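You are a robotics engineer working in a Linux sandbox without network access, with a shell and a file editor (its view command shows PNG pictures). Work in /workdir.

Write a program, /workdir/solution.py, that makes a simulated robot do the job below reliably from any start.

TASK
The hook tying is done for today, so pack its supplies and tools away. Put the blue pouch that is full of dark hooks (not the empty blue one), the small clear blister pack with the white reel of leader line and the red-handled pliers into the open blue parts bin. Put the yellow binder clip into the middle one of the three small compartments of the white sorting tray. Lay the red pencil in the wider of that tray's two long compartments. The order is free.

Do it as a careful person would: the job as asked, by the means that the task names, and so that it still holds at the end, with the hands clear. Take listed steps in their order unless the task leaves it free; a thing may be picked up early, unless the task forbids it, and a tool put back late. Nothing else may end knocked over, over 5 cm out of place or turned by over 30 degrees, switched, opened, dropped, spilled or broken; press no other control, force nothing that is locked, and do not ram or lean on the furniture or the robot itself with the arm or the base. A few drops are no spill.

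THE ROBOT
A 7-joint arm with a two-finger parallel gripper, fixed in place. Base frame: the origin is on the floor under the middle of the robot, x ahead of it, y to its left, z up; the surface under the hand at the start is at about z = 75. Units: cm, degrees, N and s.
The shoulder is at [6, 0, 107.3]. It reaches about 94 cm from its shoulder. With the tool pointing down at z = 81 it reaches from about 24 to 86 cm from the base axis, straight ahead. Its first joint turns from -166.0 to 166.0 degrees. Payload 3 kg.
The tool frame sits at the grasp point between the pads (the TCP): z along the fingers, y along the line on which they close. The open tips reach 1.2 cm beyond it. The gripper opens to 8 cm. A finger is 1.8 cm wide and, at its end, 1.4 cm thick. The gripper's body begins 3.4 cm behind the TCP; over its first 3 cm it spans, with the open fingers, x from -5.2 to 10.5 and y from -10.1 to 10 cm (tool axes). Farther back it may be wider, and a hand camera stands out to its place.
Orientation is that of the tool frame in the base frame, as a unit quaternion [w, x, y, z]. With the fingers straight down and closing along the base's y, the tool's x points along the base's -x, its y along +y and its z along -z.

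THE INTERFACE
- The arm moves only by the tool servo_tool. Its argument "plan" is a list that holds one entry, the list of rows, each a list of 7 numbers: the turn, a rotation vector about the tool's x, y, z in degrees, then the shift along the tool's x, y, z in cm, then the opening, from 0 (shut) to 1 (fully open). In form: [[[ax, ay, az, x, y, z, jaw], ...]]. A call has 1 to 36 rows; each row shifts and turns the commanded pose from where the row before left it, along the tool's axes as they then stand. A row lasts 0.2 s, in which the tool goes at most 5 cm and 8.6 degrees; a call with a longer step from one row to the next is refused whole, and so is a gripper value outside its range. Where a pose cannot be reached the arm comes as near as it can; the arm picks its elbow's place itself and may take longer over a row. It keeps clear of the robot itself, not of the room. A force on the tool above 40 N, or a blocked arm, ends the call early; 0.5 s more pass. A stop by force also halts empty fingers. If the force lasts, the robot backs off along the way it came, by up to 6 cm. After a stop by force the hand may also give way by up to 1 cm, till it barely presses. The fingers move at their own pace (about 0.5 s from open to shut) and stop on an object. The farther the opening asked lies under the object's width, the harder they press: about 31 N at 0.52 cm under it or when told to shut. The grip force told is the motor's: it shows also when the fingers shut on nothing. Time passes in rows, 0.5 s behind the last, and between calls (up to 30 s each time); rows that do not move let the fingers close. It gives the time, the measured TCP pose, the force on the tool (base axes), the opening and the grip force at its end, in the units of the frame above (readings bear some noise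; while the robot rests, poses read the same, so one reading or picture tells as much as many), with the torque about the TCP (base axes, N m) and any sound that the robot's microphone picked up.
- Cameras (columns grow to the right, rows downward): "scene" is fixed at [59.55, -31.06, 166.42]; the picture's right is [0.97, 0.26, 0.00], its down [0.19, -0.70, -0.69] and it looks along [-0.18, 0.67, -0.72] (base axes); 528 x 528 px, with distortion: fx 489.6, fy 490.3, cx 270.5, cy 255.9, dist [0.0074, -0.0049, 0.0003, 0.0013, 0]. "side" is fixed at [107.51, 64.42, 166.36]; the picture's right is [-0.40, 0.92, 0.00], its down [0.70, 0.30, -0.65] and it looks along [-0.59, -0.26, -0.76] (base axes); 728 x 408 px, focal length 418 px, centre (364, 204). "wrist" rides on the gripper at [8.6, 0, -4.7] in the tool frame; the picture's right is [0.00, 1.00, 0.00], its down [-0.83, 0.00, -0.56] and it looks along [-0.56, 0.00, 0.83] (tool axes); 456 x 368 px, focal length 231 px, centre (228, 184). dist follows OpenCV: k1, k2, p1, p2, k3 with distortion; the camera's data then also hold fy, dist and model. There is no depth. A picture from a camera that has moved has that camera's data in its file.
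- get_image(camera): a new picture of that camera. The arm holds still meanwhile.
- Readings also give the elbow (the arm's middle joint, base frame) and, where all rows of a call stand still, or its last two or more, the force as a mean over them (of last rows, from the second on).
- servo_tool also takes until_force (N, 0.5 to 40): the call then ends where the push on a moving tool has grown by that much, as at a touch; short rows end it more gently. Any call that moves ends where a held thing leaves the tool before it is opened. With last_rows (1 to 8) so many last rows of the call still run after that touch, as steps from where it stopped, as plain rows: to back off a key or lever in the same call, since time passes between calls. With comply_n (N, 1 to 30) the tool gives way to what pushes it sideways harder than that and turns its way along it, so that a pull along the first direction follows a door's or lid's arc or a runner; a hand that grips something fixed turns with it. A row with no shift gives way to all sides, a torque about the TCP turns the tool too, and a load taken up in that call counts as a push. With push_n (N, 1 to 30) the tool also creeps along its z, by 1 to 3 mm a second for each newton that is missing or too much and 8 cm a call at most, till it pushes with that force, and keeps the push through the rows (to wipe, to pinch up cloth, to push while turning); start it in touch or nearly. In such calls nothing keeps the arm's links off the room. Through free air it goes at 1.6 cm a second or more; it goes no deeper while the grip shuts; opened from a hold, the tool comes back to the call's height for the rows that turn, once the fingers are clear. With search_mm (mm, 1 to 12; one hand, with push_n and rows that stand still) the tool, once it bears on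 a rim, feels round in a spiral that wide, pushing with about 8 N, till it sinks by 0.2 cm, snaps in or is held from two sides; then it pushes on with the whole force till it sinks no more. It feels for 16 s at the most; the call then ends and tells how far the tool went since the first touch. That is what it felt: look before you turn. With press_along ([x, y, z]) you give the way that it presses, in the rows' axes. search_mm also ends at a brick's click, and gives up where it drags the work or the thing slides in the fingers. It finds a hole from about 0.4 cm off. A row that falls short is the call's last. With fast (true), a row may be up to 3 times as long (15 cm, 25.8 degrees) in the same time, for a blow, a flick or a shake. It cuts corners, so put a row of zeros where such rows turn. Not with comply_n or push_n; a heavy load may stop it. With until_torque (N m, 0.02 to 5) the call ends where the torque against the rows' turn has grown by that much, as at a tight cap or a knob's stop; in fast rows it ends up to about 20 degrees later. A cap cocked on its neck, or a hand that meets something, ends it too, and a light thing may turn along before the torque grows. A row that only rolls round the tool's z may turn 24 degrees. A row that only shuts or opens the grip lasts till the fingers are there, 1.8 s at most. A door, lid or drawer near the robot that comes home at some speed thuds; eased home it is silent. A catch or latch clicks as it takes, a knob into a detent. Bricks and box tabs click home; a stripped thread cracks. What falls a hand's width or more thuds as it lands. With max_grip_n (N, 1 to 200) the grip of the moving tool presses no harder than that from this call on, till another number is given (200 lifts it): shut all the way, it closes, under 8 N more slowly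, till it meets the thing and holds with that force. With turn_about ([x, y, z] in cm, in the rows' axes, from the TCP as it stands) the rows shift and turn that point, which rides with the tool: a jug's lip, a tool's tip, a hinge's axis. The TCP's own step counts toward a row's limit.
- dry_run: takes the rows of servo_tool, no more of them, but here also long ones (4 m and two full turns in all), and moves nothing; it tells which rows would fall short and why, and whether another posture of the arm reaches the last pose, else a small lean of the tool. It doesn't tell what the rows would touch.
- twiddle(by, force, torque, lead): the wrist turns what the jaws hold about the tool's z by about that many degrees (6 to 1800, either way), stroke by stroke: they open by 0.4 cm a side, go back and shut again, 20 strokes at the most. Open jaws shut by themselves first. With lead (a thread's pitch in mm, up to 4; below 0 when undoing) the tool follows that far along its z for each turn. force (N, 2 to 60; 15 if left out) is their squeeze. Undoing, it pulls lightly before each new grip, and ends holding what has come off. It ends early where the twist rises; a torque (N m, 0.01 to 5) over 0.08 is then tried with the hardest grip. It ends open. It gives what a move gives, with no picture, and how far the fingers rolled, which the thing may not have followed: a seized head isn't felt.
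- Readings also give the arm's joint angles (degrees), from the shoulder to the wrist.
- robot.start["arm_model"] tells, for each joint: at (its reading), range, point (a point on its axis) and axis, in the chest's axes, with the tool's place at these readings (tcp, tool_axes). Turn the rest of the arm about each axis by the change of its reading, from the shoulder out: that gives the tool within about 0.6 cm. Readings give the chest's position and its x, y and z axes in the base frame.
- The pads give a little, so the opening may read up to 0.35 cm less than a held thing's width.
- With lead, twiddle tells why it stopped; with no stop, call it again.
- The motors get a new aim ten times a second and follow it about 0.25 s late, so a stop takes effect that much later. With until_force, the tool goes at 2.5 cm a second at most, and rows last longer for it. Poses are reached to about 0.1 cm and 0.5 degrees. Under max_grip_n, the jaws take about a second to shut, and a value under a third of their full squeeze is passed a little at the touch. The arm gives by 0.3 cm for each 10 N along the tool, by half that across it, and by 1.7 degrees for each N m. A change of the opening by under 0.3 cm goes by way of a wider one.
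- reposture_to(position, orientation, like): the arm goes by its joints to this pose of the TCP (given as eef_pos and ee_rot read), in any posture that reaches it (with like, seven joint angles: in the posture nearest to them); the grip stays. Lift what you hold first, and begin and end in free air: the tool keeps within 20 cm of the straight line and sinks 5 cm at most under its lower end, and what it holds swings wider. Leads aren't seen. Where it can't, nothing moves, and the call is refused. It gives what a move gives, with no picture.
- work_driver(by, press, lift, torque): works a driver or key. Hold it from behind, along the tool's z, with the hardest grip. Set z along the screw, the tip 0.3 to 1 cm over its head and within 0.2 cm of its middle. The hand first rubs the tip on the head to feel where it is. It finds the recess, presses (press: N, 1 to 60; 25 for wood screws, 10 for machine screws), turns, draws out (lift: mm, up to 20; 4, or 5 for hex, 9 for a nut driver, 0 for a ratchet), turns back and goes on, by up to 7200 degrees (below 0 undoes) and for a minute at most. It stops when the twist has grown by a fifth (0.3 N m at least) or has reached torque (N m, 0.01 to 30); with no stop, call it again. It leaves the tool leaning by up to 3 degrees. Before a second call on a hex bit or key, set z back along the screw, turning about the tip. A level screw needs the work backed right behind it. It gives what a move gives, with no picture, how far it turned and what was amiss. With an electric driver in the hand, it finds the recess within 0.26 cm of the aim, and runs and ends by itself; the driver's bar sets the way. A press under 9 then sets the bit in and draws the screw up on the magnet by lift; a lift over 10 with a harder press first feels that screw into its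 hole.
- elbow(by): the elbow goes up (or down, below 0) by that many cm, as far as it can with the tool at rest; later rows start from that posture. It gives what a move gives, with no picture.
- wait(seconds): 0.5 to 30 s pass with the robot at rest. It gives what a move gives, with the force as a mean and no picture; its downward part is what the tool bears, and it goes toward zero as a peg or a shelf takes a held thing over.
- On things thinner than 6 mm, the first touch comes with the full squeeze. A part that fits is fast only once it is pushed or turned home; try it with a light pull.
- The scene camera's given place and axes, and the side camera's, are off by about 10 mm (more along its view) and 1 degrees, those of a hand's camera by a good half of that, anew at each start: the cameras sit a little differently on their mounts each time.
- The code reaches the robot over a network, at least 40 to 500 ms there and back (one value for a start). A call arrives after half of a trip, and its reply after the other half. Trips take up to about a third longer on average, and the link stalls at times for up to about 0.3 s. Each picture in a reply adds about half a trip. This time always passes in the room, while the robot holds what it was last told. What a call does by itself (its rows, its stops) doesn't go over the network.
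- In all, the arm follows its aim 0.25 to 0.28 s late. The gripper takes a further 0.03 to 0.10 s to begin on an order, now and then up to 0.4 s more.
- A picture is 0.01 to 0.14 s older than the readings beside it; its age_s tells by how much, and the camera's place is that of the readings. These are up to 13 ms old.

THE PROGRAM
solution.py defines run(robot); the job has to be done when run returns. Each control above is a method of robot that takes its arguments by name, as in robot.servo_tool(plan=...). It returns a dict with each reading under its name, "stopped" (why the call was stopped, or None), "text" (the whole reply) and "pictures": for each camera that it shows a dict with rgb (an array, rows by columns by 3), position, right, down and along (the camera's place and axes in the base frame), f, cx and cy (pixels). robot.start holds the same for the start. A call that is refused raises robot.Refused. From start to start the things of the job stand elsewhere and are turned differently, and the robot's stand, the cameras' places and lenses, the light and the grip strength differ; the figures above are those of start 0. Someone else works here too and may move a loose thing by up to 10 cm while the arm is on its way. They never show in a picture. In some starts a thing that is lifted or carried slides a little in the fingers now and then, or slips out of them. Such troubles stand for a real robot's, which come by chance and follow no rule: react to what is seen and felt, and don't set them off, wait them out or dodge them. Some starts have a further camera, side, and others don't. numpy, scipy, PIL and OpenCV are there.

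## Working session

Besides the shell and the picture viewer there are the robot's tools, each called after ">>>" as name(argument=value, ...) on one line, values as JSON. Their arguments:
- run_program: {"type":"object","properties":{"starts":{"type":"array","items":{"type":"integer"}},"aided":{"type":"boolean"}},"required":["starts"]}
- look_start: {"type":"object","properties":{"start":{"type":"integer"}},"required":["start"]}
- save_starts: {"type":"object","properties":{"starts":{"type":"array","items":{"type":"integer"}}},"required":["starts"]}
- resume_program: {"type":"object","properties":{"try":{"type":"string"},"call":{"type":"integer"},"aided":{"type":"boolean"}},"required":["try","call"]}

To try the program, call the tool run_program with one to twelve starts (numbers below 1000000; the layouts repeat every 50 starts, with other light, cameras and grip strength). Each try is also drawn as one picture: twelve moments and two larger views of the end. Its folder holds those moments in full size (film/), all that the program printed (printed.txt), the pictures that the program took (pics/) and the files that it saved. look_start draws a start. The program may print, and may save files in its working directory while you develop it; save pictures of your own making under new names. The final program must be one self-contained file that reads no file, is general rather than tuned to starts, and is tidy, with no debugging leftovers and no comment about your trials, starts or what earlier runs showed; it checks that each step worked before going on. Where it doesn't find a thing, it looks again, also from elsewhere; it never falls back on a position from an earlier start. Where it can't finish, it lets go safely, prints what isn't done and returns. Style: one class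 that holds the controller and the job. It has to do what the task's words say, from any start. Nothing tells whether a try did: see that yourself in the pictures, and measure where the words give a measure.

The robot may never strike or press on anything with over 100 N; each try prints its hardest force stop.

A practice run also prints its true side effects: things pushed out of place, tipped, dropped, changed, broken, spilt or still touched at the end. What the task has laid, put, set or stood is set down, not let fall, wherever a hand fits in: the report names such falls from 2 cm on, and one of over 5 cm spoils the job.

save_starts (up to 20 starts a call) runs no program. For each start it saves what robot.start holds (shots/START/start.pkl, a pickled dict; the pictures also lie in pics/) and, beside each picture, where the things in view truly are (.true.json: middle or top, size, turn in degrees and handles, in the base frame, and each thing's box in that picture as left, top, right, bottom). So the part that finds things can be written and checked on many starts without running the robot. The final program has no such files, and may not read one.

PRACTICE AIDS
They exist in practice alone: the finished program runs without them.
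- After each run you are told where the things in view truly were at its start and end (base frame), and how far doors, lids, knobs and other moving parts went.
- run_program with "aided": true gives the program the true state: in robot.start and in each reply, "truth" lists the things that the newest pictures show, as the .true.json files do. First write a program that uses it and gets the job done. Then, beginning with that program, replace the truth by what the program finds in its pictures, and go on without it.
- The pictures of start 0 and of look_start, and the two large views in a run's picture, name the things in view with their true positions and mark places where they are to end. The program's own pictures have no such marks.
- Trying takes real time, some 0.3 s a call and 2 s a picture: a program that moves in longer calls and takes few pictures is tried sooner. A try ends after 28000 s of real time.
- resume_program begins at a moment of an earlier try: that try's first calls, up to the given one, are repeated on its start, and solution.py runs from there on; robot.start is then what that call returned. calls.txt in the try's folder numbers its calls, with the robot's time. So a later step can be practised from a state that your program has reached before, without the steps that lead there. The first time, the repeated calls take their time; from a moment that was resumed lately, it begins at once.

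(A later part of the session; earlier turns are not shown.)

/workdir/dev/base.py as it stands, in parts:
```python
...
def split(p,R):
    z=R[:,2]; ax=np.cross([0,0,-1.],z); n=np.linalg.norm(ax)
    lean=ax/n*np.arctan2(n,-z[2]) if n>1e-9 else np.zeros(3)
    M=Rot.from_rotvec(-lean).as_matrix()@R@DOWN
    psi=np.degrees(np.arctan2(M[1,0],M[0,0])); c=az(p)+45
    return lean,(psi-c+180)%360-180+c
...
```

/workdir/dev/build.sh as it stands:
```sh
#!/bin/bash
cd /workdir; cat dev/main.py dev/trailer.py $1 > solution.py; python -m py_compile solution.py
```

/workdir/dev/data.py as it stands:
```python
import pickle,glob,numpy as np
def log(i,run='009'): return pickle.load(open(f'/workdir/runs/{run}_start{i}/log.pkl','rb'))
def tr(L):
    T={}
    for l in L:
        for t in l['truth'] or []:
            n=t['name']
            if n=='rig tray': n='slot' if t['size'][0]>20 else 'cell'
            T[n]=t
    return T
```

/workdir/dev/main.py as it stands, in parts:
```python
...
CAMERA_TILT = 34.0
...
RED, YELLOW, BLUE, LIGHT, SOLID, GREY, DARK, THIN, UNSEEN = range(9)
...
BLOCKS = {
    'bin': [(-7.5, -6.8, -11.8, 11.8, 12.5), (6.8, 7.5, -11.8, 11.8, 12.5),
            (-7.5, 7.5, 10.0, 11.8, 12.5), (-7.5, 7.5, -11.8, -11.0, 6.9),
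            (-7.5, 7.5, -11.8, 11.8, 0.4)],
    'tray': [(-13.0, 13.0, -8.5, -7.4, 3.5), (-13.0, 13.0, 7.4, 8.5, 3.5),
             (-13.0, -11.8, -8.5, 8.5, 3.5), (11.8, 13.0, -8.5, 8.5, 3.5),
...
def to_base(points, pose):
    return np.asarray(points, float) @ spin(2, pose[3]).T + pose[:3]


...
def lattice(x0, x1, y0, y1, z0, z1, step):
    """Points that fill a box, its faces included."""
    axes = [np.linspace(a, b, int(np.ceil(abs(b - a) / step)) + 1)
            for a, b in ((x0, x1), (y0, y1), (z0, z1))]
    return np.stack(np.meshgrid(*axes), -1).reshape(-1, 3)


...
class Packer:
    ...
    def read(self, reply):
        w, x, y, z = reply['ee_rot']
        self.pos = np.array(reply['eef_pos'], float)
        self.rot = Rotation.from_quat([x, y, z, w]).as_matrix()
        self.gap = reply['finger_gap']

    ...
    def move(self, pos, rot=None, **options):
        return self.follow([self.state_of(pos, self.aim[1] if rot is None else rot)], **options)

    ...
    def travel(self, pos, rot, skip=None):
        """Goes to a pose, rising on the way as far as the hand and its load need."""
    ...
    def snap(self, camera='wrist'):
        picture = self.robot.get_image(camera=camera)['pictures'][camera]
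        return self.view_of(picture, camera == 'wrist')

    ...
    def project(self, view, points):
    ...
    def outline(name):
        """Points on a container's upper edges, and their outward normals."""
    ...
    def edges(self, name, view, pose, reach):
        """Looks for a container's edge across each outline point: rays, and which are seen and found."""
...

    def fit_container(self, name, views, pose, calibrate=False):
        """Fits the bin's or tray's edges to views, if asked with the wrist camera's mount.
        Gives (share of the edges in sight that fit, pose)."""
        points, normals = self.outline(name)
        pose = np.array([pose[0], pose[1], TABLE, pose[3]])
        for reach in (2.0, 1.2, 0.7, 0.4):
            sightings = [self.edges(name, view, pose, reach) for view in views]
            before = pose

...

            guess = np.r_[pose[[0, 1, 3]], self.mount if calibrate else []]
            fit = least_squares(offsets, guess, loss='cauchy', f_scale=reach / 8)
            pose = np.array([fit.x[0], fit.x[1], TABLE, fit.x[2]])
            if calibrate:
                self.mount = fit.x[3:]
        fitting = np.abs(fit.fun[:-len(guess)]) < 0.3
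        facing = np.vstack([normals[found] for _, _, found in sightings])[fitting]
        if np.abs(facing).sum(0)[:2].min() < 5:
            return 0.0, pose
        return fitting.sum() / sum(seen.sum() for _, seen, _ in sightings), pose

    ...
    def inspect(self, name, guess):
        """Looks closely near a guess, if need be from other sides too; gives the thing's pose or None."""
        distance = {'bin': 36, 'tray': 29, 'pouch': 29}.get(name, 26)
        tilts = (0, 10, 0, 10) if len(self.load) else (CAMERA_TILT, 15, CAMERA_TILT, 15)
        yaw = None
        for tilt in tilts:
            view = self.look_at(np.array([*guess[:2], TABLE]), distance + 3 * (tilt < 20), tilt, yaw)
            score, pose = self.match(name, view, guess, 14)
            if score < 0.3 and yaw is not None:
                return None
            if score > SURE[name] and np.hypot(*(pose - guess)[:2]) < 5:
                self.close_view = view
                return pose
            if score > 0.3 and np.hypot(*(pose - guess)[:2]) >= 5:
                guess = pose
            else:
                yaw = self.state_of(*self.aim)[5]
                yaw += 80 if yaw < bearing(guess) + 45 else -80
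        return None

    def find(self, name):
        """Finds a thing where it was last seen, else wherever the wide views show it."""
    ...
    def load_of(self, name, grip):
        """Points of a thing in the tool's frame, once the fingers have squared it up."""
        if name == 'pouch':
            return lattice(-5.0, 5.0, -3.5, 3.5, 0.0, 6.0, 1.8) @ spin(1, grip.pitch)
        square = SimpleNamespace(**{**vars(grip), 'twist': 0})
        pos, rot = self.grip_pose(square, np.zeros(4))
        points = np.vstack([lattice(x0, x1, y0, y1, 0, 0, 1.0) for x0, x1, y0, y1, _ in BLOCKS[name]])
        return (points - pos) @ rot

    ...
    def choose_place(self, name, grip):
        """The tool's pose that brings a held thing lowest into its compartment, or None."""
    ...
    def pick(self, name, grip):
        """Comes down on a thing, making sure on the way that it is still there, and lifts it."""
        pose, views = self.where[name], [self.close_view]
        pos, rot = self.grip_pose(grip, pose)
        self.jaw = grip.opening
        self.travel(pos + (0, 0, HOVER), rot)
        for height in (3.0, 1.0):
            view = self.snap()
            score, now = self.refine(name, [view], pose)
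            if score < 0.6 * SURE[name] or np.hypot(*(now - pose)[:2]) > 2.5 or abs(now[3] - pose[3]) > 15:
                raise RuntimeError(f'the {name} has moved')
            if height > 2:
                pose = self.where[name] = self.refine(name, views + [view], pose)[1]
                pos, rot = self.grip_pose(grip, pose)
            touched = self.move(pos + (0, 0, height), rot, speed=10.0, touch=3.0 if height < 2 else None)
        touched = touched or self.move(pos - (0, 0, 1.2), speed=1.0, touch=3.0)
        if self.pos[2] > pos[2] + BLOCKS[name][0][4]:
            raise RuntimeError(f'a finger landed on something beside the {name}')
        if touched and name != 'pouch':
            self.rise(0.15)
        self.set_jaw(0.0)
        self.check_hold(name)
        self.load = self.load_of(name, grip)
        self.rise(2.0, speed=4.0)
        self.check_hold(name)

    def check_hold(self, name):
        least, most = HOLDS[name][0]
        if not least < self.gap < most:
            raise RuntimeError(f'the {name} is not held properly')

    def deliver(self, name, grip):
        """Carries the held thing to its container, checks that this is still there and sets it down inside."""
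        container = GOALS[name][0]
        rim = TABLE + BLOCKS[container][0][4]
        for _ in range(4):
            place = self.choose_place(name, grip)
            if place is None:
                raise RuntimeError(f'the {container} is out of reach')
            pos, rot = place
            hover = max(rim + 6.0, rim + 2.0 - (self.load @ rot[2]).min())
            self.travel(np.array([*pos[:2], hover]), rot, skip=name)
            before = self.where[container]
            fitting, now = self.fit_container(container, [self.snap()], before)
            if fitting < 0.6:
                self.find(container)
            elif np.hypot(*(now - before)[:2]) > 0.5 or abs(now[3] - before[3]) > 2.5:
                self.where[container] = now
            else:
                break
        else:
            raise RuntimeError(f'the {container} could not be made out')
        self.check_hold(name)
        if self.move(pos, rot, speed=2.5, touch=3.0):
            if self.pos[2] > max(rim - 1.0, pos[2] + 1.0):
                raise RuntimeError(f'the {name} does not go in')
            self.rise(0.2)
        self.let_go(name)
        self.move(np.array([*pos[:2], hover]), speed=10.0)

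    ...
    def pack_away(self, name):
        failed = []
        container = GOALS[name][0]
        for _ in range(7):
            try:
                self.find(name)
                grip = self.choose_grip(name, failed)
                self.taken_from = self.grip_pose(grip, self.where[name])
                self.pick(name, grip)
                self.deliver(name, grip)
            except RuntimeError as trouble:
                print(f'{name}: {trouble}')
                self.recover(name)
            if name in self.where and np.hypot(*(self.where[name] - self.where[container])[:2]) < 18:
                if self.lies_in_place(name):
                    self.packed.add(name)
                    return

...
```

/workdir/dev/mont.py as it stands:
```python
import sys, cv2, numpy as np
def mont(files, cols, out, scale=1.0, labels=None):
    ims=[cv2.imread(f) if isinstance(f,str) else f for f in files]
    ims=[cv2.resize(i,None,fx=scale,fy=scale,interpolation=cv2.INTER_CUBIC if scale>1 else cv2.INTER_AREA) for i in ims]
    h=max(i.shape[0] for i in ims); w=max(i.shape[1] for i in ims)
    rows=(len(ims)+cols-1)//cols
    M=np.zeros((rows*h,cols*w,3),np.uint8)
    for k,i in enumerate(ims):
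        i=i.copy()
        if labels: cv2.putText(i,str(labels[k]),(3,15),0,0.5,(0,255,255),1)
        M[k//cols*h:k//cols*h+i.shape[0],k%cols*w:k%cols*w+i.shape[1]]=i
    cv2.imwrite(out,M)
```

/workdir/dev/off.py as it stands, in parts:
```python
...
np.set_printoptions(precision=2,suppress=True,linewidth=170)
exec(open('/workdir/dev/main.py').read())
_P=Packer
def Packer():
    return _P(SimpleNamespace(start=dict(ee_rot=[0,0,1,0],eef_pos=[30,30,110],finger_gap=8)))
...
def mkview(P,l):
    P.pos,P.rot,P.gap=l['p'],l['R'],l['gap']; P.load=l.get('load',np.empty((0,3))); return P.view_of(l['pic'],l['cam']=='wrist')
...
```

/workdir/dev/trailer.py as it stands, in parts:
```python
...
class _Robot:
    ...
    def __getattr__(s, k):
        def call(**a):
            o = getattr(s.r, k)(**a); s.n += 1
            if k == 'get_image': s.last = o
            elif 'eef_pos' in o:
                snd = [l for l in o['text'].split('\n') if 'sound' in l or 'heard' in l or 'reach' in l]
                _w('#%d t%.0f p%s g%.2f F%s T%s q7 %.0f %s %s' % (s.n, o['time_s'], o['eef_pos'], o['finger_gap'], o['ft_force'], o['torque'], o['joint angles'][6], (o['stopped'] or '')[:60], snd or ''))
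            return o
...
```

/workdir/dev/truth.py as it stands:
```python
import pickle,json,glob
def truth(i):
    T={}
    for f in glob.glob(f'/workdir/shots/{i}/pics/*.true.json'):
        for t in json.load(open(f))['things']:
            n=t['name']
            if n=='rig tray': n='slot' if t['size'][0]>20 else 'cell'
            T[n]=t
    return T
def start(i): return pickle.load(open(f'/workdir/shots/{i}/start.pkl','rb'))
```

```bash
cd /workdir; cut -c1-190 runs/010_start3/trace.txt | sed 's/F\[[^]]*\] T\[[^]]*\]//' | awk 'NR>22 && NR<75' | cut -c1-150; cat > dev/sv.py <<'E'
import sys,glob,pickle,cv2,numpy as np; sys.path.insert(0,'/workdir/dev')
from mont import mont
d=glob.glob('/workdir/runs/'+sys.argv[1])[0]
L=pickle.load(open(d+'/log.pkl','rb'))
idx=[k for a in sys.argv[2].split(',') for k in (range(int(a.split('-')[0]),int(a.split('-')[1])+1) if '-' in a else [int(a)]) if k<len(L)]
mont([L[k]['pic']['rgb'][...,::-1].copy() for k in idx],int(sys.argv[3]) if len(sys.argv)>3 else 4,'/workdir/dev/a.png',scale=float(sys.argv[4]) if len(sys.argv)>4 else 0.75,labels=['V%d'%k for k in idx])
E
python dev/sv.py 010_start3 9-20
```

```text
  candidates(pencil,((V0,[12.21 59.68 75.  ],38),(V1,[39.5  49.78 75.  ],38),(V2,[58.95 28.22 75.  ],38),(V3,[66.    0.06 75.  ],38),(V4,[49.06 38.85 
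  > find(pouch)
    #18 t56 p[55.28, 56.13, 95.7] g8.00  q7 -62  
    refine(pouch,(V9),[ 58.15  52.62  75.   217.  ]) = (0.82,[ 58.29  52.48  75.   214.34])
    refine(pouch,(V9),[ 63.75  44.62  75.   217.  ]) = (0.52,[ 63.75  44.59  75.   216.09])
    match(pouch,V9,[ 58.15  52.62  75.   217.  ],14) = (0.82,[ 58.29  52.48  75.   214.34])
  find = [ 58.29  52.48  75.   214.34]
  #20 t61 p[51.14, 66.42, 110.26] g8.00  q7 -150  
  #22 t64 p[45.08, 39.02, 106.02] g8.00  q7 -89  
  #24 t67 p[72.16, 45.3, 110.31] g8.00  q7 -169  
  find_tall_things((V9,V0,V1,V2,V3,V10,V11,V12),[ 58.29  52.48  75.   214.34]) = (([61.66 63.36 75.   45.  ],(-4.21,4.21,-3.33,3.33,12.60)))
  > find(bin)
    #26 t71 p[57.5, 5.65, 102.42] g8.00  q7 -138  
    fit_container(bin,(V13),[60.    9.06 75.   35.  ]) = (0.76,[60.59  8.16 75.   31.55])
    fit_container(bin,(V13),[ 60.     9.06  75.   215.  ]) = (0.95,[ 59.53   9.91  75.   211.46])
    match(bin,V13,[61.8   6.66 75.   35.  ],14) = (0.95,[ 59.53   9.91  75.   211.46])
  find = [ 59.53   9.91  75.   211.46]
> find(pliers)
  #28 t74 p[43.0, 32.06, 92.34] g8.00  q7 -74  
  refine(pliers,(V14),[ 47.2   32.97  75.   322.  ]) = (0.91,[ 47.35  32.99  75.   323.79])
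  refine(pliers,(V14),[ 42.2   42.22  75.   140.  ]) = (0.39,[ 41.83  42.17  75.   142.15])
  match(pliers,V14,[ 47.2   32.97  75.   322.  ],14) = (0.91,[ 47.35  32.99  75.   323.79])
find = [ 47.35  32.99  75.   323.79]
> choose_grip(pliers,())
  choose_place(pliers,{'spot': (-1.5, 0), 'heading': 0, 'twist': 0, 'pitch': 0, 'roll': 0, 'opening': 8.0}) = ([60.05  9.06 84.4 ],R)
choose_grip = {'spot': (-1.5, 0), 'heading': 0, 'twist': 0, 'pitch': 0, 'roll': 0, 'opening': 8.0}
> pick(pliers,{'spot': (-1.5, 0), 'heading': 0, 'twist': 0, 'pitch': 0, 'roll': 0, 'opening': 8.0})
  #30 t84 p[46.3, 34.18, 85.26] g8.00  q7 50  
  refine(pliers,(V15),[ 47.35  32.99  75.   323.79]) = (0.92,[ 47.58  32.85  75.   324.02])
  refine(pliers,(V14,V15),[ 47.35  32.99  75.   323.79]) = (0.92,[ 47.39  32.98  75.26 323.92])
  #32 t86 p[46.6, 34.1, 79.47] g8.00  q7 44  
  refine(pliers,(V16),[ 47.39  32.98  75.26 323.92]) = (0.92,[ 47.38  32.98  75.26 324.24])
  #34 t88 p[46.08, 33.75, 77.48] g8.00  q7 41  
  #35 t91 p[46.02, 33.83, 76.25] g8.00  q7 40 stopped in row 11: the force on the tool changed by as much  
  #36 t92 p[45.99, 33.84, 76.35] g8.00  q7 40  
  #37 t94 p[45.97, 33.77, 76.34] g5.22  q7 40  
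  #38 t95 p[45.98, 33.86, 78.38] g5.22  q7 42  
> deliver(pliers,{'spot': (-1.5, 0), 'heading': 0, 'twist': 0, 'pitch': 0, 'roll': 0, 'opening': 8.0})
  choose_place(pliers,{'spot': (-1.5, 0), 'heading': 0, 'twist': 0, 'pitch': 0, 'roll': 0, 'opening': 8.0}) = ([60.05  9.06 84.4 ],R)
  #39 t101 p[60.07, 9.13, 93.51] g5.22  q7 -122  
  fit_container(bin,(V17),[ 59.53   9.91  75.   211.46]) = (0.00,[ 59.37   9.81  75.   211.74])
  > find(bin)
    #41 t104 p[66.49, -1.37, 102.58] g5.22  q7 -132  
    match(bin,V18,[ 59.53   9.91  75.   211.46],14) = (0.00,[ 64.33  -0.29  75.   119.  ])
    #43 t108 p[53.3, 4.61, 104.51] g5.22  q7 -26  
    match(bin,V19,[ 59.53   9.91  75.   211.46],14) = (0.00,[ 63.13  -2.69  75.   119.  ])
    candidates(bin,((V0,[12.21 59.68 75.  ],38),(V1,[39.5  49.78 75.  ],38),(V2,[58.95 28.22 75.  ],38),(V3,[66.    0.06 75.  ],38),(V4,[49.06 38.85 7
    #45 t110 p[51.83, -2.15, 102.61] g5.22  q7 -29  
    match(bin,V20,[61.8   6.66 75.   35.  ],14) = (0.00,[51.6   0.66 75.   49.  ])
    #47 t114 p[66.03, -0.19, 104.59] g5.22  q7 -126  
    match(bin,V21,[61.8   6.66 75.   35.  ],14) = (0.00,[ 64.2   -1.14  75.   119.  ])
    #49 t116 p[64.3, 6.22, 102.57] g5.22  q7 -127  
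```

View /workdir/dev/a.png

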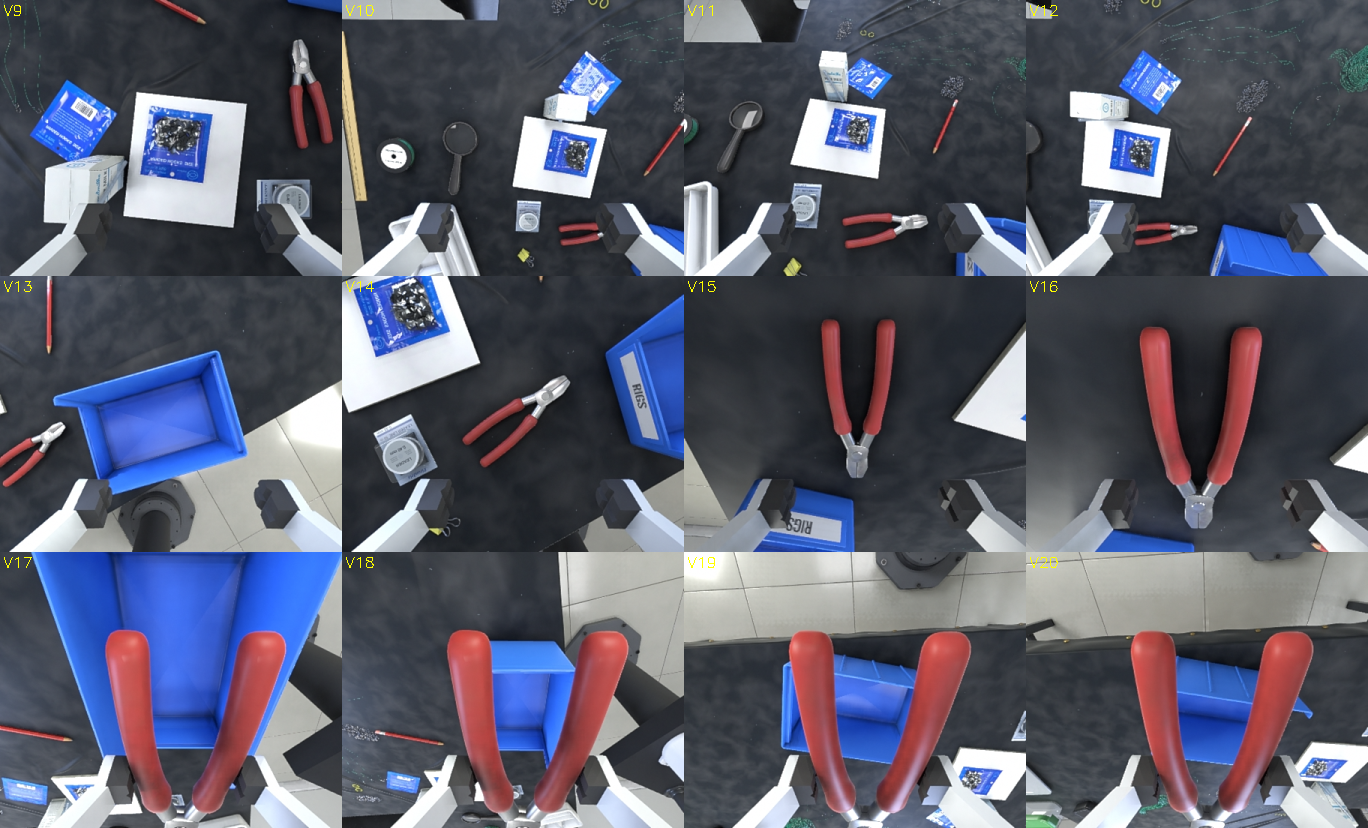

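```bash
cd /workdir; cat > dev/tr.sh <<'E'
#!/bin/bash
# tr.sh run from to
sed 's/ T\[[^]]*\]//; s/((V.*38),(V[^=]*=/ =/; s/{.spot.: \(.*\), .heading.: \(.*\), .twist.: \(.*\), .pitch.: \(.*\), .roll.: \(.*\), .opening[^}]*}/<\1 h\2 t\3 p\4 r\5>/; s/stopped in row [0-9]*: the force.*/TOUCH/; s/  */ /g' /workdir/runs/$1/trace.txt | cut -c1-${W:-160} | sed -n "${2:-1},${3:-\$}p"
E
chmod +x dev/tr.sh; dev/tr.sh 010_start3 | grep -n -B3 "fell short" | head -24; n=$(dev/tr.sh 010_start3 | grep -n "> find(pouch)" | sed -n 2p | cut -d: -f1); dev/tr.sh 010_start3 $n $((n+75)) | grep -v "refine\|choose_place"; n=$(dev/tr.sh 010_start3 | grep -n "> pick(pencil" | cut -d: -f1); dev/tr.sh 010_start3 $n | grep -v "choose_place"
```

```text
737- #552 t1034 p[58.71, 27.84, 114.74] g5.54 F[0.4, 0.1, -0.2] q7 -204 
738- #554 t1037 p[39.48, 49.63, 114.57] g5.54 F[0.2, 0.8, -1.1] q7 -207 
739- #556 t1039 p[33.14, 52.03, 114.59] g5.54 F[-0.1, -0.3, -0.7] q7 -209 ['out of reach, approached as far as the arm can: row 4 (row 4: joint 1, 7 at its end (1 i
740: ! sweep RuntimeError('the arm fell short')
741: ! find RuntimeError('the arm fell short')
742:! deliver RuntimeError('the arm fell short')
--
817- #600 t1115 p[59.06, 28.08, 114.24] g5.55 F[0.1, -0.4, -0.4] q7 -201 
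818- #602 t1118 p[39.17, 49.67, 114.71] g5.55 F[0.4, -0.4, 0.1] q7 -206 
819- #604 t1120 p[33.61, 51.65, 114.68] g5.55 F[0.1, 0.4, -0.5] q7 -208 ['out of reach, approached as far as the arm can: row 4 (row 4: joint 1, 7 at its end (1 is 
820: ! sweep RuntimeError('the arm fell short')
821: ! find RuntimeError('the arm fell short')
822:! deliver RuntimeError('the arm fell short')
--
875- #639 t1183 p[58.9, 28.17, 114.53] g5.54 F[0.3, -0.3, -0.2] q7 -204 
876- #641 t1187 p[39.57, 49.56, 114.61] g5.54 F[-0.8, -0.7, 0.2] q7 -208 
877- #643 t1188 p[33.33, 52.03, 114.65] g5.54 F[0.2, -0.6, -0.4] q7 -209 ['out of reach, approached as far as the arm can: row 4 (row 4: joint 1, 7 at its end (1 is
878: ! sweep RuntimeError('the arm fell short')
879: ! find RuntimeError('the arm fell short')
880:! deliver RuntimeError('the arm fell short')
> find(pouch)
 #649 t1203 p[54.85, 49.48, 95.67] g6.55 F[0.3, 0.4, 0.8] q7 -208 
 match(pouch,V267,[ 58.29 52.48 75. 214.34],14) = (0.80,[ 58.21 52.51 75. 213.46])
find = [ 58.21 52.51 75. 213.46]
> choose_grip(pouch,())
choose_grip = <(0, -0.5) h90 t0 p16 r0>
> pick(pouch,<(0, -0.5) h90 t0 p16 r0>)
 #651 t1213 p[57.54, 52.48, 90.85] g7.94 F[0.3, 1.0, 0.1] q7 30 
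 #652 t1216 p[57.94, 52.85, 85.49] g7.94 F[0.0, 0.5, -0.3] q7 69 
 #654 t1218 p[58.0, 52.77, 79.4] g7.94 F[-0.2, -0.2, -0.2] q7 66 
 #656 t1220 p[58.09, 52.77, 77.46] g7.95 F[0.6, -1.1, 1.2] q7 66 
 #657 t1222 p[58.02, 52.84, 77.24] g7.94 F[0.6, -0.6, 1.8] q7 66 TOUCH
 #658 t1224 p[58.03, 52.86, 77.36] g1.30 F[-0.1, -0.6, 4.2] q7 66 
 #659 t1226 p[58.0, 52.81, 79.17] g1.01 F[-0.5, -0.1, 0.2] q7 67 
> deliver(pouch,<(0, -0.5) h90 t0 p16 r0>)
 #660 t1231 p[57.81, 11.92, 96.12] g0.86 F[-0.8, 0.6, 0.0] q7 -37 
 fit_container(bin,(V270),[ 59.53 9.91 75. 211.46]) = (0.96,[ 59.41 9.77 75. 212.59])
 #662 t1238 p[57.89, 11.91, 81.73] g0.78 F[0.2, 0.2, 0.2] q7 -47 
 #663 t1240 p[57.89, 11.92, 81.74] g4.76 F[-0.4, -0.2, -0.3] q7 -47 
 #664 t1242 p[57.7, 11.99, 95.89] g4.76 F[-0.2, -0.3, 1.0] q7 -37 
> lies_in_place(pouch)
 #665 t1244 p[63.41, 12.25, 100.26] g8.00 F[-0.5, -0.3, -0.2] q7 -36 
 fit_container(bin,(V271),[59.53 9.31 75. 28. ]) = (0.92,[61.11 7.52 75. 31.93])
 fit_container(bin,(V271),[ 59.53 9.31 75. 208. ]) = (1.00,[ 59.6 9.95 75. 211.86])
 match(bin,V271,[ 59.53 9.91 75. 211.46],12) = (1.00,[ 59.6 9.95 75. 211.86])
lies_in_place = True
> find(clip)
 #667 t1248 p[33.12, 43.67, 92.29] g8.00 F[0.6, 0.6, -0.1] q7 -1 
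 match(clip,V272,[ 29.25 41.03 75. 270. ],14) = (1.01,[ 29.15 40.85 75. 280.47])
find = [ 29.15 40.85 75. 280.47]
> choose_grip(clip,())
choose_grip = <(0, 0) h180 t0 p0 r0>
> pick(clip,<(0, 0) h180 t0 p0 r0>)
 #669 t1252 p[29.19, 40.84, 85.41] g4.58 F[0.0, 0.4, 0.6] q7 -60 
 #671 t1255 p[29.27, 40.56, 79.27] g4.58 F[0.3, -0.6, -0.7] q7 -70 
 #673 t1257 p[29.14, 40.59, 77.27] g4.58 F[-0.3, 0.6, -0.7] q7 -72 
 #674 t1259 p[29.16, 40.57, 76.25] g4.58 F[0.2, 1.2, 0.6] q7 -74 TOUCH
 #675 t1260 p[29.16, 40.54, 76.36] g4.58 F[0.3, 0.5, -1.0] q7 -74 
 #676 t1262 p[29.24, 40.51, 76.37] g2.46 F[-0.4, -0.4, -0.5] q7 -74 
 #677 t1263 p[29.28, 40.53, 78.42] g2.46 F[-0.1, 0.8, -0.3] q7 -70 
> deliver(clip,<(0, 0) h180 t0 p0 r0>)
 #678 t1266 p[9.8, 59.9, 84.56] g2.46 F[0.6, 0.5, -0.6] q7 -80 
 fit_container(tray,(V275),[ 14.11 57.87 75. 241.46]) = (0.00,[ 14.04 57.92 75. 241.86])
 > find(tray)
 #680 t1269 p[22.28, 53.31, 96.81] g2.46 F[-0.2, -0.5, 0.5] q7 -85 
 fit_container(tray,(V276),[15.31 57.87 75. 70. ]) = (1.00,[14.12 57.88 75. 61.66])
 match(tray,V276,[ 14.11 57.87 75. 241.46],14) = (1.00,[ 14.12 57.88 75. 241.66])
 find = [ 14.12 57.88 75. 241.66]
 #682 t1272 p[9.63, 60.0, 84.59] g2.46 F[0.8, 0.6, -0.1] q7 -80 
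 fit_container(tray,(V277),[ 14.12 57.88 75. 241.66]) = (0.00,[ 14.04 57.87 75. 241.68])
 > find(tray)
 #684 t1274 p[22.31, 53.27, 96.87] g2.46 F[-0.8, 0.0, 0.3] q7 -85 
 fit_container(tray,(V278),[15.32 57.88 75. 70. ]) = (1.00,[14.08 57.91 75. 61.52])
 match(tray,V278,[ 14.12 57.88 75. 241.66],14) = (1.00,[ 14.08 57.91 75. 241.52])
 find = [ 14.08 57.91 75. 241.52]
 #686 t1277 p[9.83, 60.11, 84.6] g2.46 F[0.1, 1.2, -0.6] q7 -81 
 fit_container(tray,(V279),[ 14.08 57.91 75. 241.52]) = (0.00,[ 14.04 57.88 75. 241.75])
 > find(tray)
 #688 t1280 p[22.25, 53.32, 96.92] g2.46 F[-0.5, 0.5, 0.0] q7 -85 
 fit_container(tray,(V280),[15.28 57.91 75. 70. ]) = (1.00,[14.07 57.94 75. 61.55])
> pick(pencil,<(-6.2, 0) h180 t0 p0 r0>)
 #899 t1608 p[69.06, 35.7, 85.44] g2.61 F[0.0, -0.1, -0.1] q7 -167 
 refine(pencil,(V353),[75.45 37.42 75. 14.97]) = (0.92,[75.52 37.42 75. 14.76])
 refine(pencil,(V352,V353),[75.45 37.42 75. 14.97]) = (0.90,[75.5 37.43 75.01 14.88])
 #901 t1610 p[69.73, 35.78, 79.18] g2.61 F[-0.1, 0.5, 0.3] q7 -168 
 refine(pencil,(V354),[75.5 37.43 75.01 14.88]) = (0.94,[75.61 37.41 75.01 14.67])
 #903 t1612 p[69.66, 35.71, 77.06] g2.61 F[0.0, -0.5, -0.7] q7 -167 
 #904 t1614 p[69.59, 35.79, 76.26] g2.61 F[-0.4, -0.4, 1.6] q7 -167 TOUCH
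 #905 t1615 p[69.72, 35.76, 76.35] g2.61 F[-0.4, 0.0, 0.9] q7 -167 
 #906 t1617 p[69.72, 35.77, 76.35] g0.64 F[-1.2, 0.5, 0.7] q7 -167 
 #907 t1618 p[69.56, 35.79, 78.37] g0.64 F[-0.2, -1.0, 0.1] q7 -167 
> deliver(pencil,<(-6.2, 0) h180 t0 p0 r0>)
 #908 t1623 p[18.7, 61.95, 84.42] g0.64 F[0.4, 0.6, 0.8] q7 1 
 fit_container(tray,(V355),[ 14.09 57.9 75. 241.6 ]) = (1.00,[ 14.22 58.03 75. 241.46])
 #910 t1626 p[18.88, 62.0, 79.75] g0.64 F[-0.2, -0.1, 0.2] q7 -1 
 #911 t1628 p[18.88, 61.99, 79.75] g1.82 F[0.4, 0.5, -1.2] q7 -1 
 #912 t1630 p[18.77, 61.91, 84.46] g1.82 F[-0.2, -0.3, 0.2] q7 1 
> lies_in_place(pencil)
 #913 t1632 p[18.17, 60.89, 92.24] g8.02 F[-0.3, -0.7, 0.0] q7 4 
 fit_container(tray,(V356),[14.09 57.9 75. 63. ]) = (1.00,[14.13 57.86 75. 61.51])
 match(tray,V356,[ 14.09 57.9 75. 241.6 ],12) = (1.00,[ 14.13 57.86 75. 241.51])
lies_in_place = True
mount [-0.63 -0.06 0.38 -0.23 0.05 0.27] cpu 184
```

```bash
cd /workdir; cat > dev/ed.py <<'E'
class Ed:
    def __init__(s,f='/workdir/dev/main.py'): s.f=f; s.s=open(f).read()
    def rep(s,a,b):
        assert s.s.count(a)==1,(a,s.s.count(a)); s.s=s.s.replace(a,b)
    def cut(s,a,b,new):
        assert s.s.count(a)==1,(a,s.s.count(a)); i=s.s.index(a); j=s.s.index(b,i); s.s=s.s[:i]+new+s.s[j:]
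    def save(s): open(s.f,'w').write(s.s)
E
cd dev; python - <<'E'
from ed import Ed
e=Ed()
e.rep("""        if np.abs(facing).sum(0)[:2].min() < 5:
            return 0.0, pose
""","""        if np.abs(facing).sum() < 12 or (whole and np.abs(facing).sum(0)[:2].min() < 5):
            return 0.0, pose
""")
e.rep("def fit_container(self, name, views, pose, calibrate=False):","def fit_container(self, name, views, pose, whole=True, calibrate=False):")
e.rep("""        Gives (share of the edges in sight that fit, pose).\"\"\"""","""        Gives (share of the edges in sight that fit, pose); with whole, both a side and an end must fit.\"\"\"""")
e.rep("        tilts = (0, 10, 0, 10) if len(self.load) else (CAMERA_TILT, 15, CAMERA_TILT, 15)\n","")
e.rep("for tilt in tilts:","for tilt in (CAMERA_TILT, 15, CAMERA_TILT, 15):")
e.cut("        for _ in range(4):\n            place = self.choose_place","        self.check_hold(name)\n        if self.move(pos, rot, speed=2.5","""        pos, rot = self.choose_place(name, grip)
        hover = max(rim + 6.0, rim + 2.0 - (self.load @ rot[2]).min())
        self.travel(np.array([*pos[:2], hover]), rot, skip=name)
        before = self.where[container]
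        fitting, now = self.fit_container(container, [self.snap()], before, whole=False)
        if fitting < 0.6 or np.hypot(*(now - before)[:2]) > 0.6 or abs(now[3] - before[3]) > 3:
            raise RuntimeError(f'the {container} has moved')
""")
e.rep("""        points = np.vstack([lattice(x0, x1, y0, y1, 0, 0, 1.0) for x0, x1, y0, y1, _ in BLOCKS[name]])""",
"""        points = np.vstack([lattice(x0, x1, y0, y1, z, z, 1.0)
                            for x0, x1, y0, y1, top in BLOCKS[name] for z in (0, top)])""")
e.rep("""        for _ in range(7):
            try:
                self.find(name)
""","""        for attempt in range(4):
            try:
                if attempt:
                    self.find(container)
                self.find(name)
""")
e.save()
e=Ed('trailer.py')
e.rep("q7 %.0f %s","q%s %s"); e.rep("o['joint angles'][6]","[int(a) for a in o['joint angles']]")
e.save()
E
./build.sh
```

```text
(no output)
```

>>> run_program(starts=[3,4], aided=true)

```text
start 3: the program ran to its end; ended at 373 s after 176 calls; force stops 0; side effects: none; picture: runs/011_start3/film.png
truly, at the start (base frame, cm): hook pouch middle [57.5, 53.2, 76.0]; blue bin top [59.5, 9.9, 75.4], turned -149.0 degrees; leader line pack middle [38.0, 48.0, 76.0], turned 132.0 degrees; binder clip middle [29.3, 39.6, 75.4], turned -80.0 degrees; rig tray top [10.7, 59.6, 75.4], turned -119.0 degrees; pliers middle [46.8, 32.4, 75.8], turned -36.0 degrees; pencil middle [75.7, 37.4, 75.4], turned -165.0 degrees; rig tray top [15.9, 56.8, 75.4], turned -119.0 degrees; sorting tray middle [14.0, 57.8, 76.7], turned -119.0 degrees
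truly, at the end (base frame, cm): hook pouch middle [57.2, 11.8, 80.7]; blue bin top [59.5, 9.9, 75.4], turned -149.0 degrees; leader line pack middle [57.3, 11.9, 77.8], turned -59.0 degrees; binder clip middle [10.9, 59.8, 75.8], turned -29.0 degrees; rig tray top [10.8, 59.7, 75.4], turned -119.0 degrees; pencil middle [16.2, 57.4, 75.8], turned 61.0 degrees; rig tray top [16.0, 56.9, 75.4], turned -119.0 degrees; sorting tray middle [14.1, 57.9, 76.7], turned -119.0 degrees; clip jaw middle [10.0, 60.3, 76.3], turned to -0.0 degrees (shut 0.0, open 24.0); spool of braid middle [26.8, 83.4, 76.1], turned -53.0 degrees; magnifying glass middle [36.7, 72.1, 75.9], turned 35.0 degrees; long wooden rule middle [24.6, 97.0, 75.1], turned 45.0 degrees; foam board middle [54.7, 54.3, 75.3], turned -54.0 degrees
truly, parts that move: clip jaw turns from 0 (shut) to 24 (open) degrees: -0 at the start, -0 to -0 on the way, -0 at the end
pliers: the bin has moved
pack: the bin has moved
pack: the bin has moved
Everything is put away.

start 4: the program ran to its end; ended at 60 s after 23 calls; force stops 0; side effects: none; picture: runs/011_start4/film.png
truly, at the start (base frame, cm): hook pouch middle [57.5, 53.2, 76.0]; blue bin top [84.1, 9.0, 75.4], turned 9.0 degrees; leader line pack middle [42.4, 42.7, 76.0], turned -82.0 degrees; binder clip middle [34.0, 26.1, 75.4], turned 135.0 degrees; rig tray top [17.6, 60.5, 75.4], turned 127.0 degrees; pliers middle [54.1, 15.9, 75.8], turned -19.0 degrees; pencil middle [62.4, 37.4, 75.5], turned 57.0 degrees; rig tray top [12.9, 56.9, 75.4], turned 127.0 degrees; clip jaw middle [34.7, 25.4, 75.9], turned to -0.0 degrees (shut 0.0, open 24.0)
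truly, at the end (base frame, cm): hook pouch middle [57.5, 53.2, 76.0]; blue bin top [84.1, 9.0, 75.4], turned 9.0 degrees; leader line pack middle [42.4, 42.7, 76.0], turned -82.0 degrees; rig tray top [17.6, 60.5, 75.4], turned 127.0 degrees; pliers middle [54.1, 15.9, 75.8], turned -19.0 degrees; pencil middle [62.4, 37.4, 75.5], turned 57.0 degrees; rig tray top [12.9, 56.9, 75.4], turned 127.0 degrees; milk carton middle [62.4, 64.0, 81.2], turned 40.0 degrees; foam board middle [54.7, 54.3, 75.3], turned -54.0 degrees; empty pouch middle [72.3, 62.7, 75.2]; hook rig middle [89.7, 52.4, 75.0]; hook rig middle [90.3, 54.6, 75.0]; hook rig middle [94.2, 56.0, 75.0]
truly, parts that move: clip jaw turns from 0 (shut) to 24 (open) degrees: -0 at the start, -0 to -0 on the way, -0 at the end
h) + 180))
                 ~~~~~~~~~~~~^^^^^^^^^^^^^^^^^^^^^^^^^^^^^^^^^^^^^^^^^^^^^^^^^^^^^^^^^^^^^^
  File "solution.py", line 276, in look_at
    self.travel(*min(options, key=lambda option: option[0])[1:])
    ~~~~~~~~~~~^^^^^^^^^^^^^^^^^^^^^^^^^^^^^^^^^^^^^^^^^^^^^^^^^
  File "solution.py", line 262, in travel
    self.follow([*path, goal], speed=15.0 if len(self.load) else 22.0)
    ~~~~~~~~~~~^^^^^^^^^^^^^^^^^^^^^^^^^^^^^^^^^^^^^^^^^^^^^^^^^^^^^^^
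  File "solution.py", line 190, in follow
    raise RuntimeError(reply['stopped'] or 'the arm fell short')
RuntimeError: the arm fell short
```

```bash
cd /workdir; W=420 dev/tr.sh 011_start4 | grep "^ *#" | sed 's/ F\[[^]]*\]//'; dev/tr.sh 011_start3 | grep -B1 "fit_container(bin" | grep -A1 "g5\.\|g0\." | sed 's/ F\[[^]]*\]//';  dev/tr.sh 011_start3 | grep "^ *#" | awk 'NR%7==0' | sed 's/ F\[[^]]*\]//'; python - <<'E'
import sys; sys.path.insert(0,'dev')
from truth import *
m=start(0)['arm_model']
print([(j['range']) for j in m['joints']] if 'joints' in m else m)
E
```

```text
 #1 t6 p[65.71, -1.32, 114.55] g8.02 q[64, -15, -62, 124, -23, 36, -164] 
 #3 t9 p[59.32, 26.92, 114.59] g8.02 q[80, -11, -52, 124, -15, 35, -169] 
 #5 t12 p[40.29, 48.71, 114.46] g8.02 q[95, -8, -39, 125, -10, 34, -172] 
 #7 t14 p[13.43, 59.2, 114.51] g8.02 q[109, -7, -26, 125, -6, 34, -175] 
 #11 t18 p[12.95, 53.82, 95.18] g8.02 q[84, 5, 3, 147, 29, -7, -204] 
 #13 t23 p[16.56, 58.14, 94.53] g8.02 q[134, 26, -55, 117, 13, 47, -99] 
 #15 t27 p[13.2, 55.47, 94.58] g8.02 q[141, 36, -66, 111, 33, 69, -23] 
 #17 t49 p[56.35, 56.85, 95.19] g8.02 q[82, 65, -53, 56, 13, 77, -85] 
 #19 t54 p[51.0, 66.6, 110.54] g8.02 q[78, 37, -30, 71, 17, 50, -177] 
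 #21 t57 p[44.9, 39.06, 106.22] g8.02 q[136, 16, -104, 147, -46, -29, -131] 
 #23 t60 p[69.63, 44.98, 110.41] g8.02 q[163, -65, -92, 79, -75, 65, -159] ['out of reach, approached as far as the arm can: row 8 (row 8: joint 1 at its end (1 is at the shoulder); short by 1.5 cm and 2.0 degrees)']
 #39 t96 p[60.07, 9.16, 93.52] g5.19 q[-127, -14, 136, 126, 15, 43, -122] 
 fit_container(bin,(V17),[ 59.55 9.9 75. 211.43]) = (0.00,[ 59.33 9.77 75. 211.83])
--
 #59 t137 p[60.19, 9.06, 93.45] g5.21 q[-129, -14, 138, 126, 13, 43, -121] 
 fit_container(bin,(V22),[ 59.55 9.87 75. 211.53]) = (1.00,[ 59.44 9.8 75. 211.35])
--
 #77 t174 p[57.24, 11.51, 93.46] g5.52 q[-90, -37, 99, 128, 47, 55, -51] 
 fit_container(bin,(V27),[ 59.61 9.98 75. 212.04]) = (0.87,[ 58.94 9.54 75. 214.52])
--
 #97 t216 p[57.2, 11.61, 93.4] g5.54 q[-89, -37, 99, 128, 47, 55, -51] 
 fit_container(bin,(V32),[ 59.51 9.94 75. 211.52]) = (0.87,[ 59. 9.58 75. 214.47])
--
 #117 t260 p[57.19, 11.67, 93.58] g5.56 q[-89, -39, 98, 128, 49, 57, -52] 
 fit_container(bin,(V37),[ 59.54 9.89 75. 211.57]) = (0.91,[ 59.05 9.58 75. 213.82])
 #14 t26 p[17.26, 56.82, 94.78] g8.00 q[39, 19, 43, 118, -32, 52, -68] 
 #28 t69 p[42.91, 31.78, 92.49] g8.00 q[-69, -3, 104, 146, -86, 7, -74] 
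 #38 t90 p[46.15, 34.03, 78.32] g5.19 q[-94, -37, 138, 127, 48, 32, 43] 
 #46 t113 p[63.05, 7.33, 102.33] g6.40 q[-140, -34, 129, 89, 38, 102, 19] 
 #57 t129 p[46.19, 34.16, 76.33] g5.21 q[-99, -38, 144, 126, 48, 29, 43] 
 #66 t151 p[35.71, 52.27, 92.42] g8.00 q[-78, -37, 140, 98, -5, 70, -54] 
 #76 t167 p[38.05, 48.25, 78.28] g5.52 q[-95, -37, 153, 117, 31, 32, -187] 
 #84 t192 p[55.59, 8.54, 102.18] g6.53 q[-109, 25, 110, 149, -52, 11, -157] 
 #95 t208 p[38.01, 48.5, 76.44] g5.54 q[-96, -39, 154, 116, 32, 30, -188] 
 #103 t232 p[37.99, 48.39, 82.47] g6.57 q[-89, -33, 146, 119, 30, 35, -187] 
 #114 t249 p[37.9, 48.66, 76.39] g7.97 q[-97, -39, 155, 116, 31, 30, -188] 
 #122 t272 p[63.42, 12.7, 100.34] g7.99 q[-119, -54, 111, 79, 28, 105, -40] 
 #133 t289 p[58.19, 52.62, 79.02] g1.53 q[-99, -75, 119, 71, 73, 70, 69] 
 #143 t315 p[29.23, 40.86, 85.38] g4.60 q[-49, -28, 114, 140, 46, 37, -74] 
 #152 t329 p[9.96, 60.37, 84.5] g2.51 q[-50, -39, 134, 112, 40, 44, -90] 
 #163 t350 p[69.71, 35.85, 79.1] g2.62 q[-125, -60, 145, 76, 37, 54, -183] 
 #172 t367 p[18.98, 62.3, 79.95] g0.58 q[-51, -54, 129, 109, 64, 37, -20] 
{'at': [69.31, -9.97, 15.3, 116.62, 2.74, 73.03, 83.57], 'range': [[-164.0, 164.0], [-99.0, 99.0], [-164.0, 164.0], [6.0, 174.0], [-164.0, 164.0], [-33.0, 179.0], [-209.0, 119.0]], 'point': [[6.0, 0.0, 0.0], [6.0, 0.0, 0.0], [4.07, -5.12, 31.12], [4.8, 2.98, 32.5], [8.78, 41.91, 29.17], [8.78, 41.91, 29.17], [9.76, 50.66, 18.47]], 'axis': [[0.0, 0.0, 1.0], [-0.9355, 0.3533, 0.0], [-0.0612, -0.162, 0.9849], [-0.9942, 0.0977, -0.0457], [0.1068, 0.9505, -0.2919], [-0.9938, 0.1116, 0.0], [0.0, 0.0, -1.0]], 'slides': [False, False, False, False, False, False, False], 'tcp': [9.76, 50.66, 8.47], 'tool_axes': [[-1.0, -0.0003, 0.0], [-0.0003, 1.0, 0.0], [0.0, 0.0, -1.0]]}
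```

View /workdir/runs/011_start3/film.png

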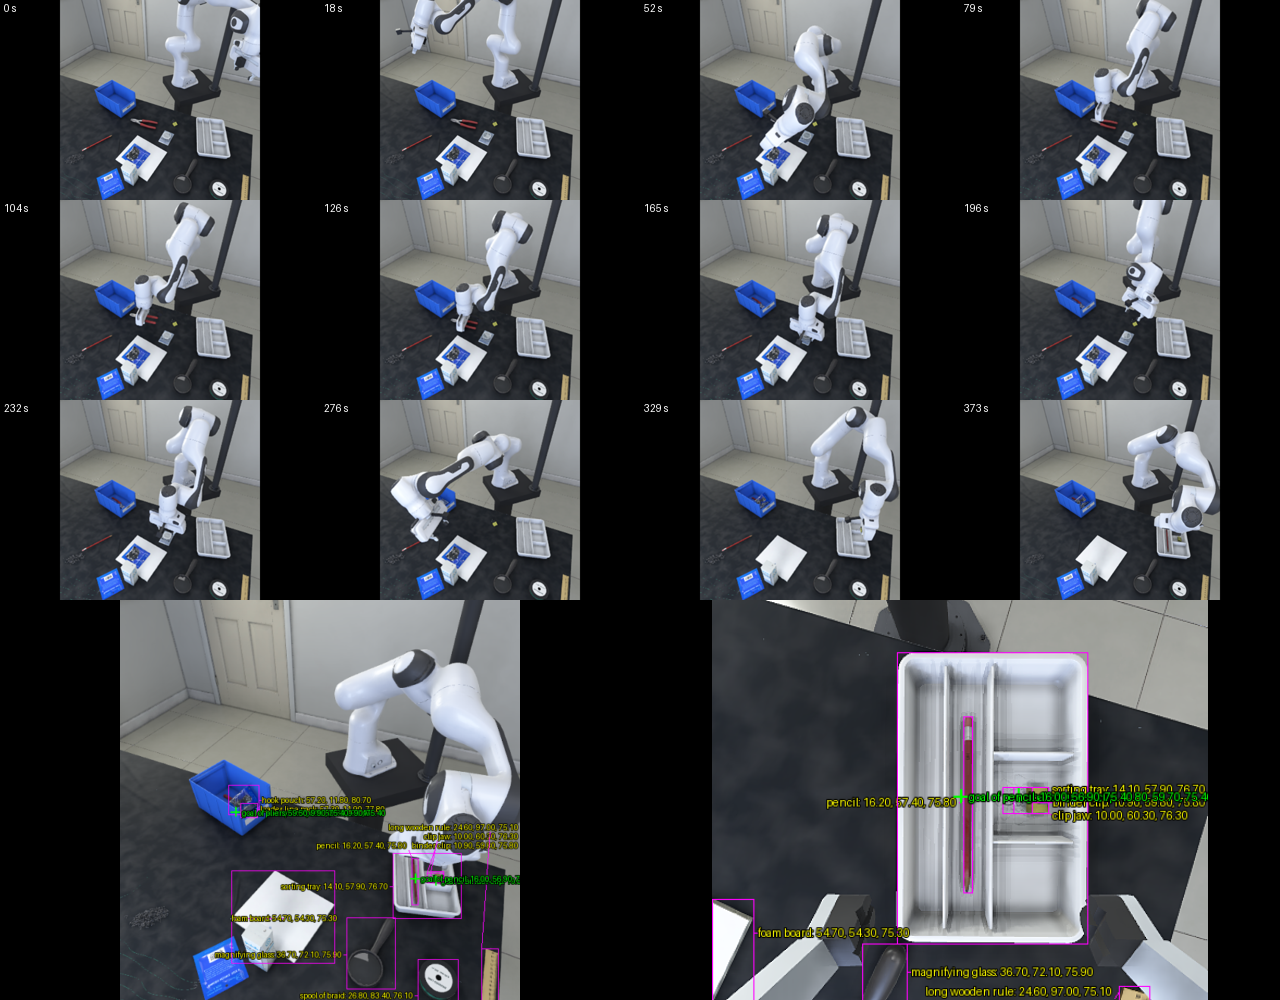

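```bash
cd /workdir/dev; cat > t2.py <<'E'
from off import *
from mont import mont
L=pickle.load(open('/workdir/runs/011_start3/log.pkl','rb')); P=Packer(); ims=[]
for k,l in enumerate(L):
    if not len(l['load']): continue
    P.mount=l['mount']; v=mkview(P,l); n='bin' if l['p'][2]>90 else 'tray'; pose=l['where'][n]
    rays,seen,found=P.edges(n,v,pose,0.5); pts,nn=P.outline(n); print(k,n,seen.sum(),found.sum())
    im=l['pic']['rgb'][...,::-1].copy(); im[v.maps[...,UNSEEN]>0.5]//=2
    for q,s,f in zip(P.project(v,to_base(pts,pose)),seen,found): cv2.circle(im,tuple(int(a) for a in q),2,(0,255,0) if f else (0,0,255) if s else (0,255,255),-1)
    ims.append(im)
mont([ims[k] for k in(0,2,5,6,7)],5,'a.png',0.75)
E
python t2.py
```

```text
17 bin 20 20
22 bin 18 18
27 bin 21 20
32 bin 21 20
37 bin 21 20
42 bin 25 25
47 tray 24 24
52 tray 41 41
```

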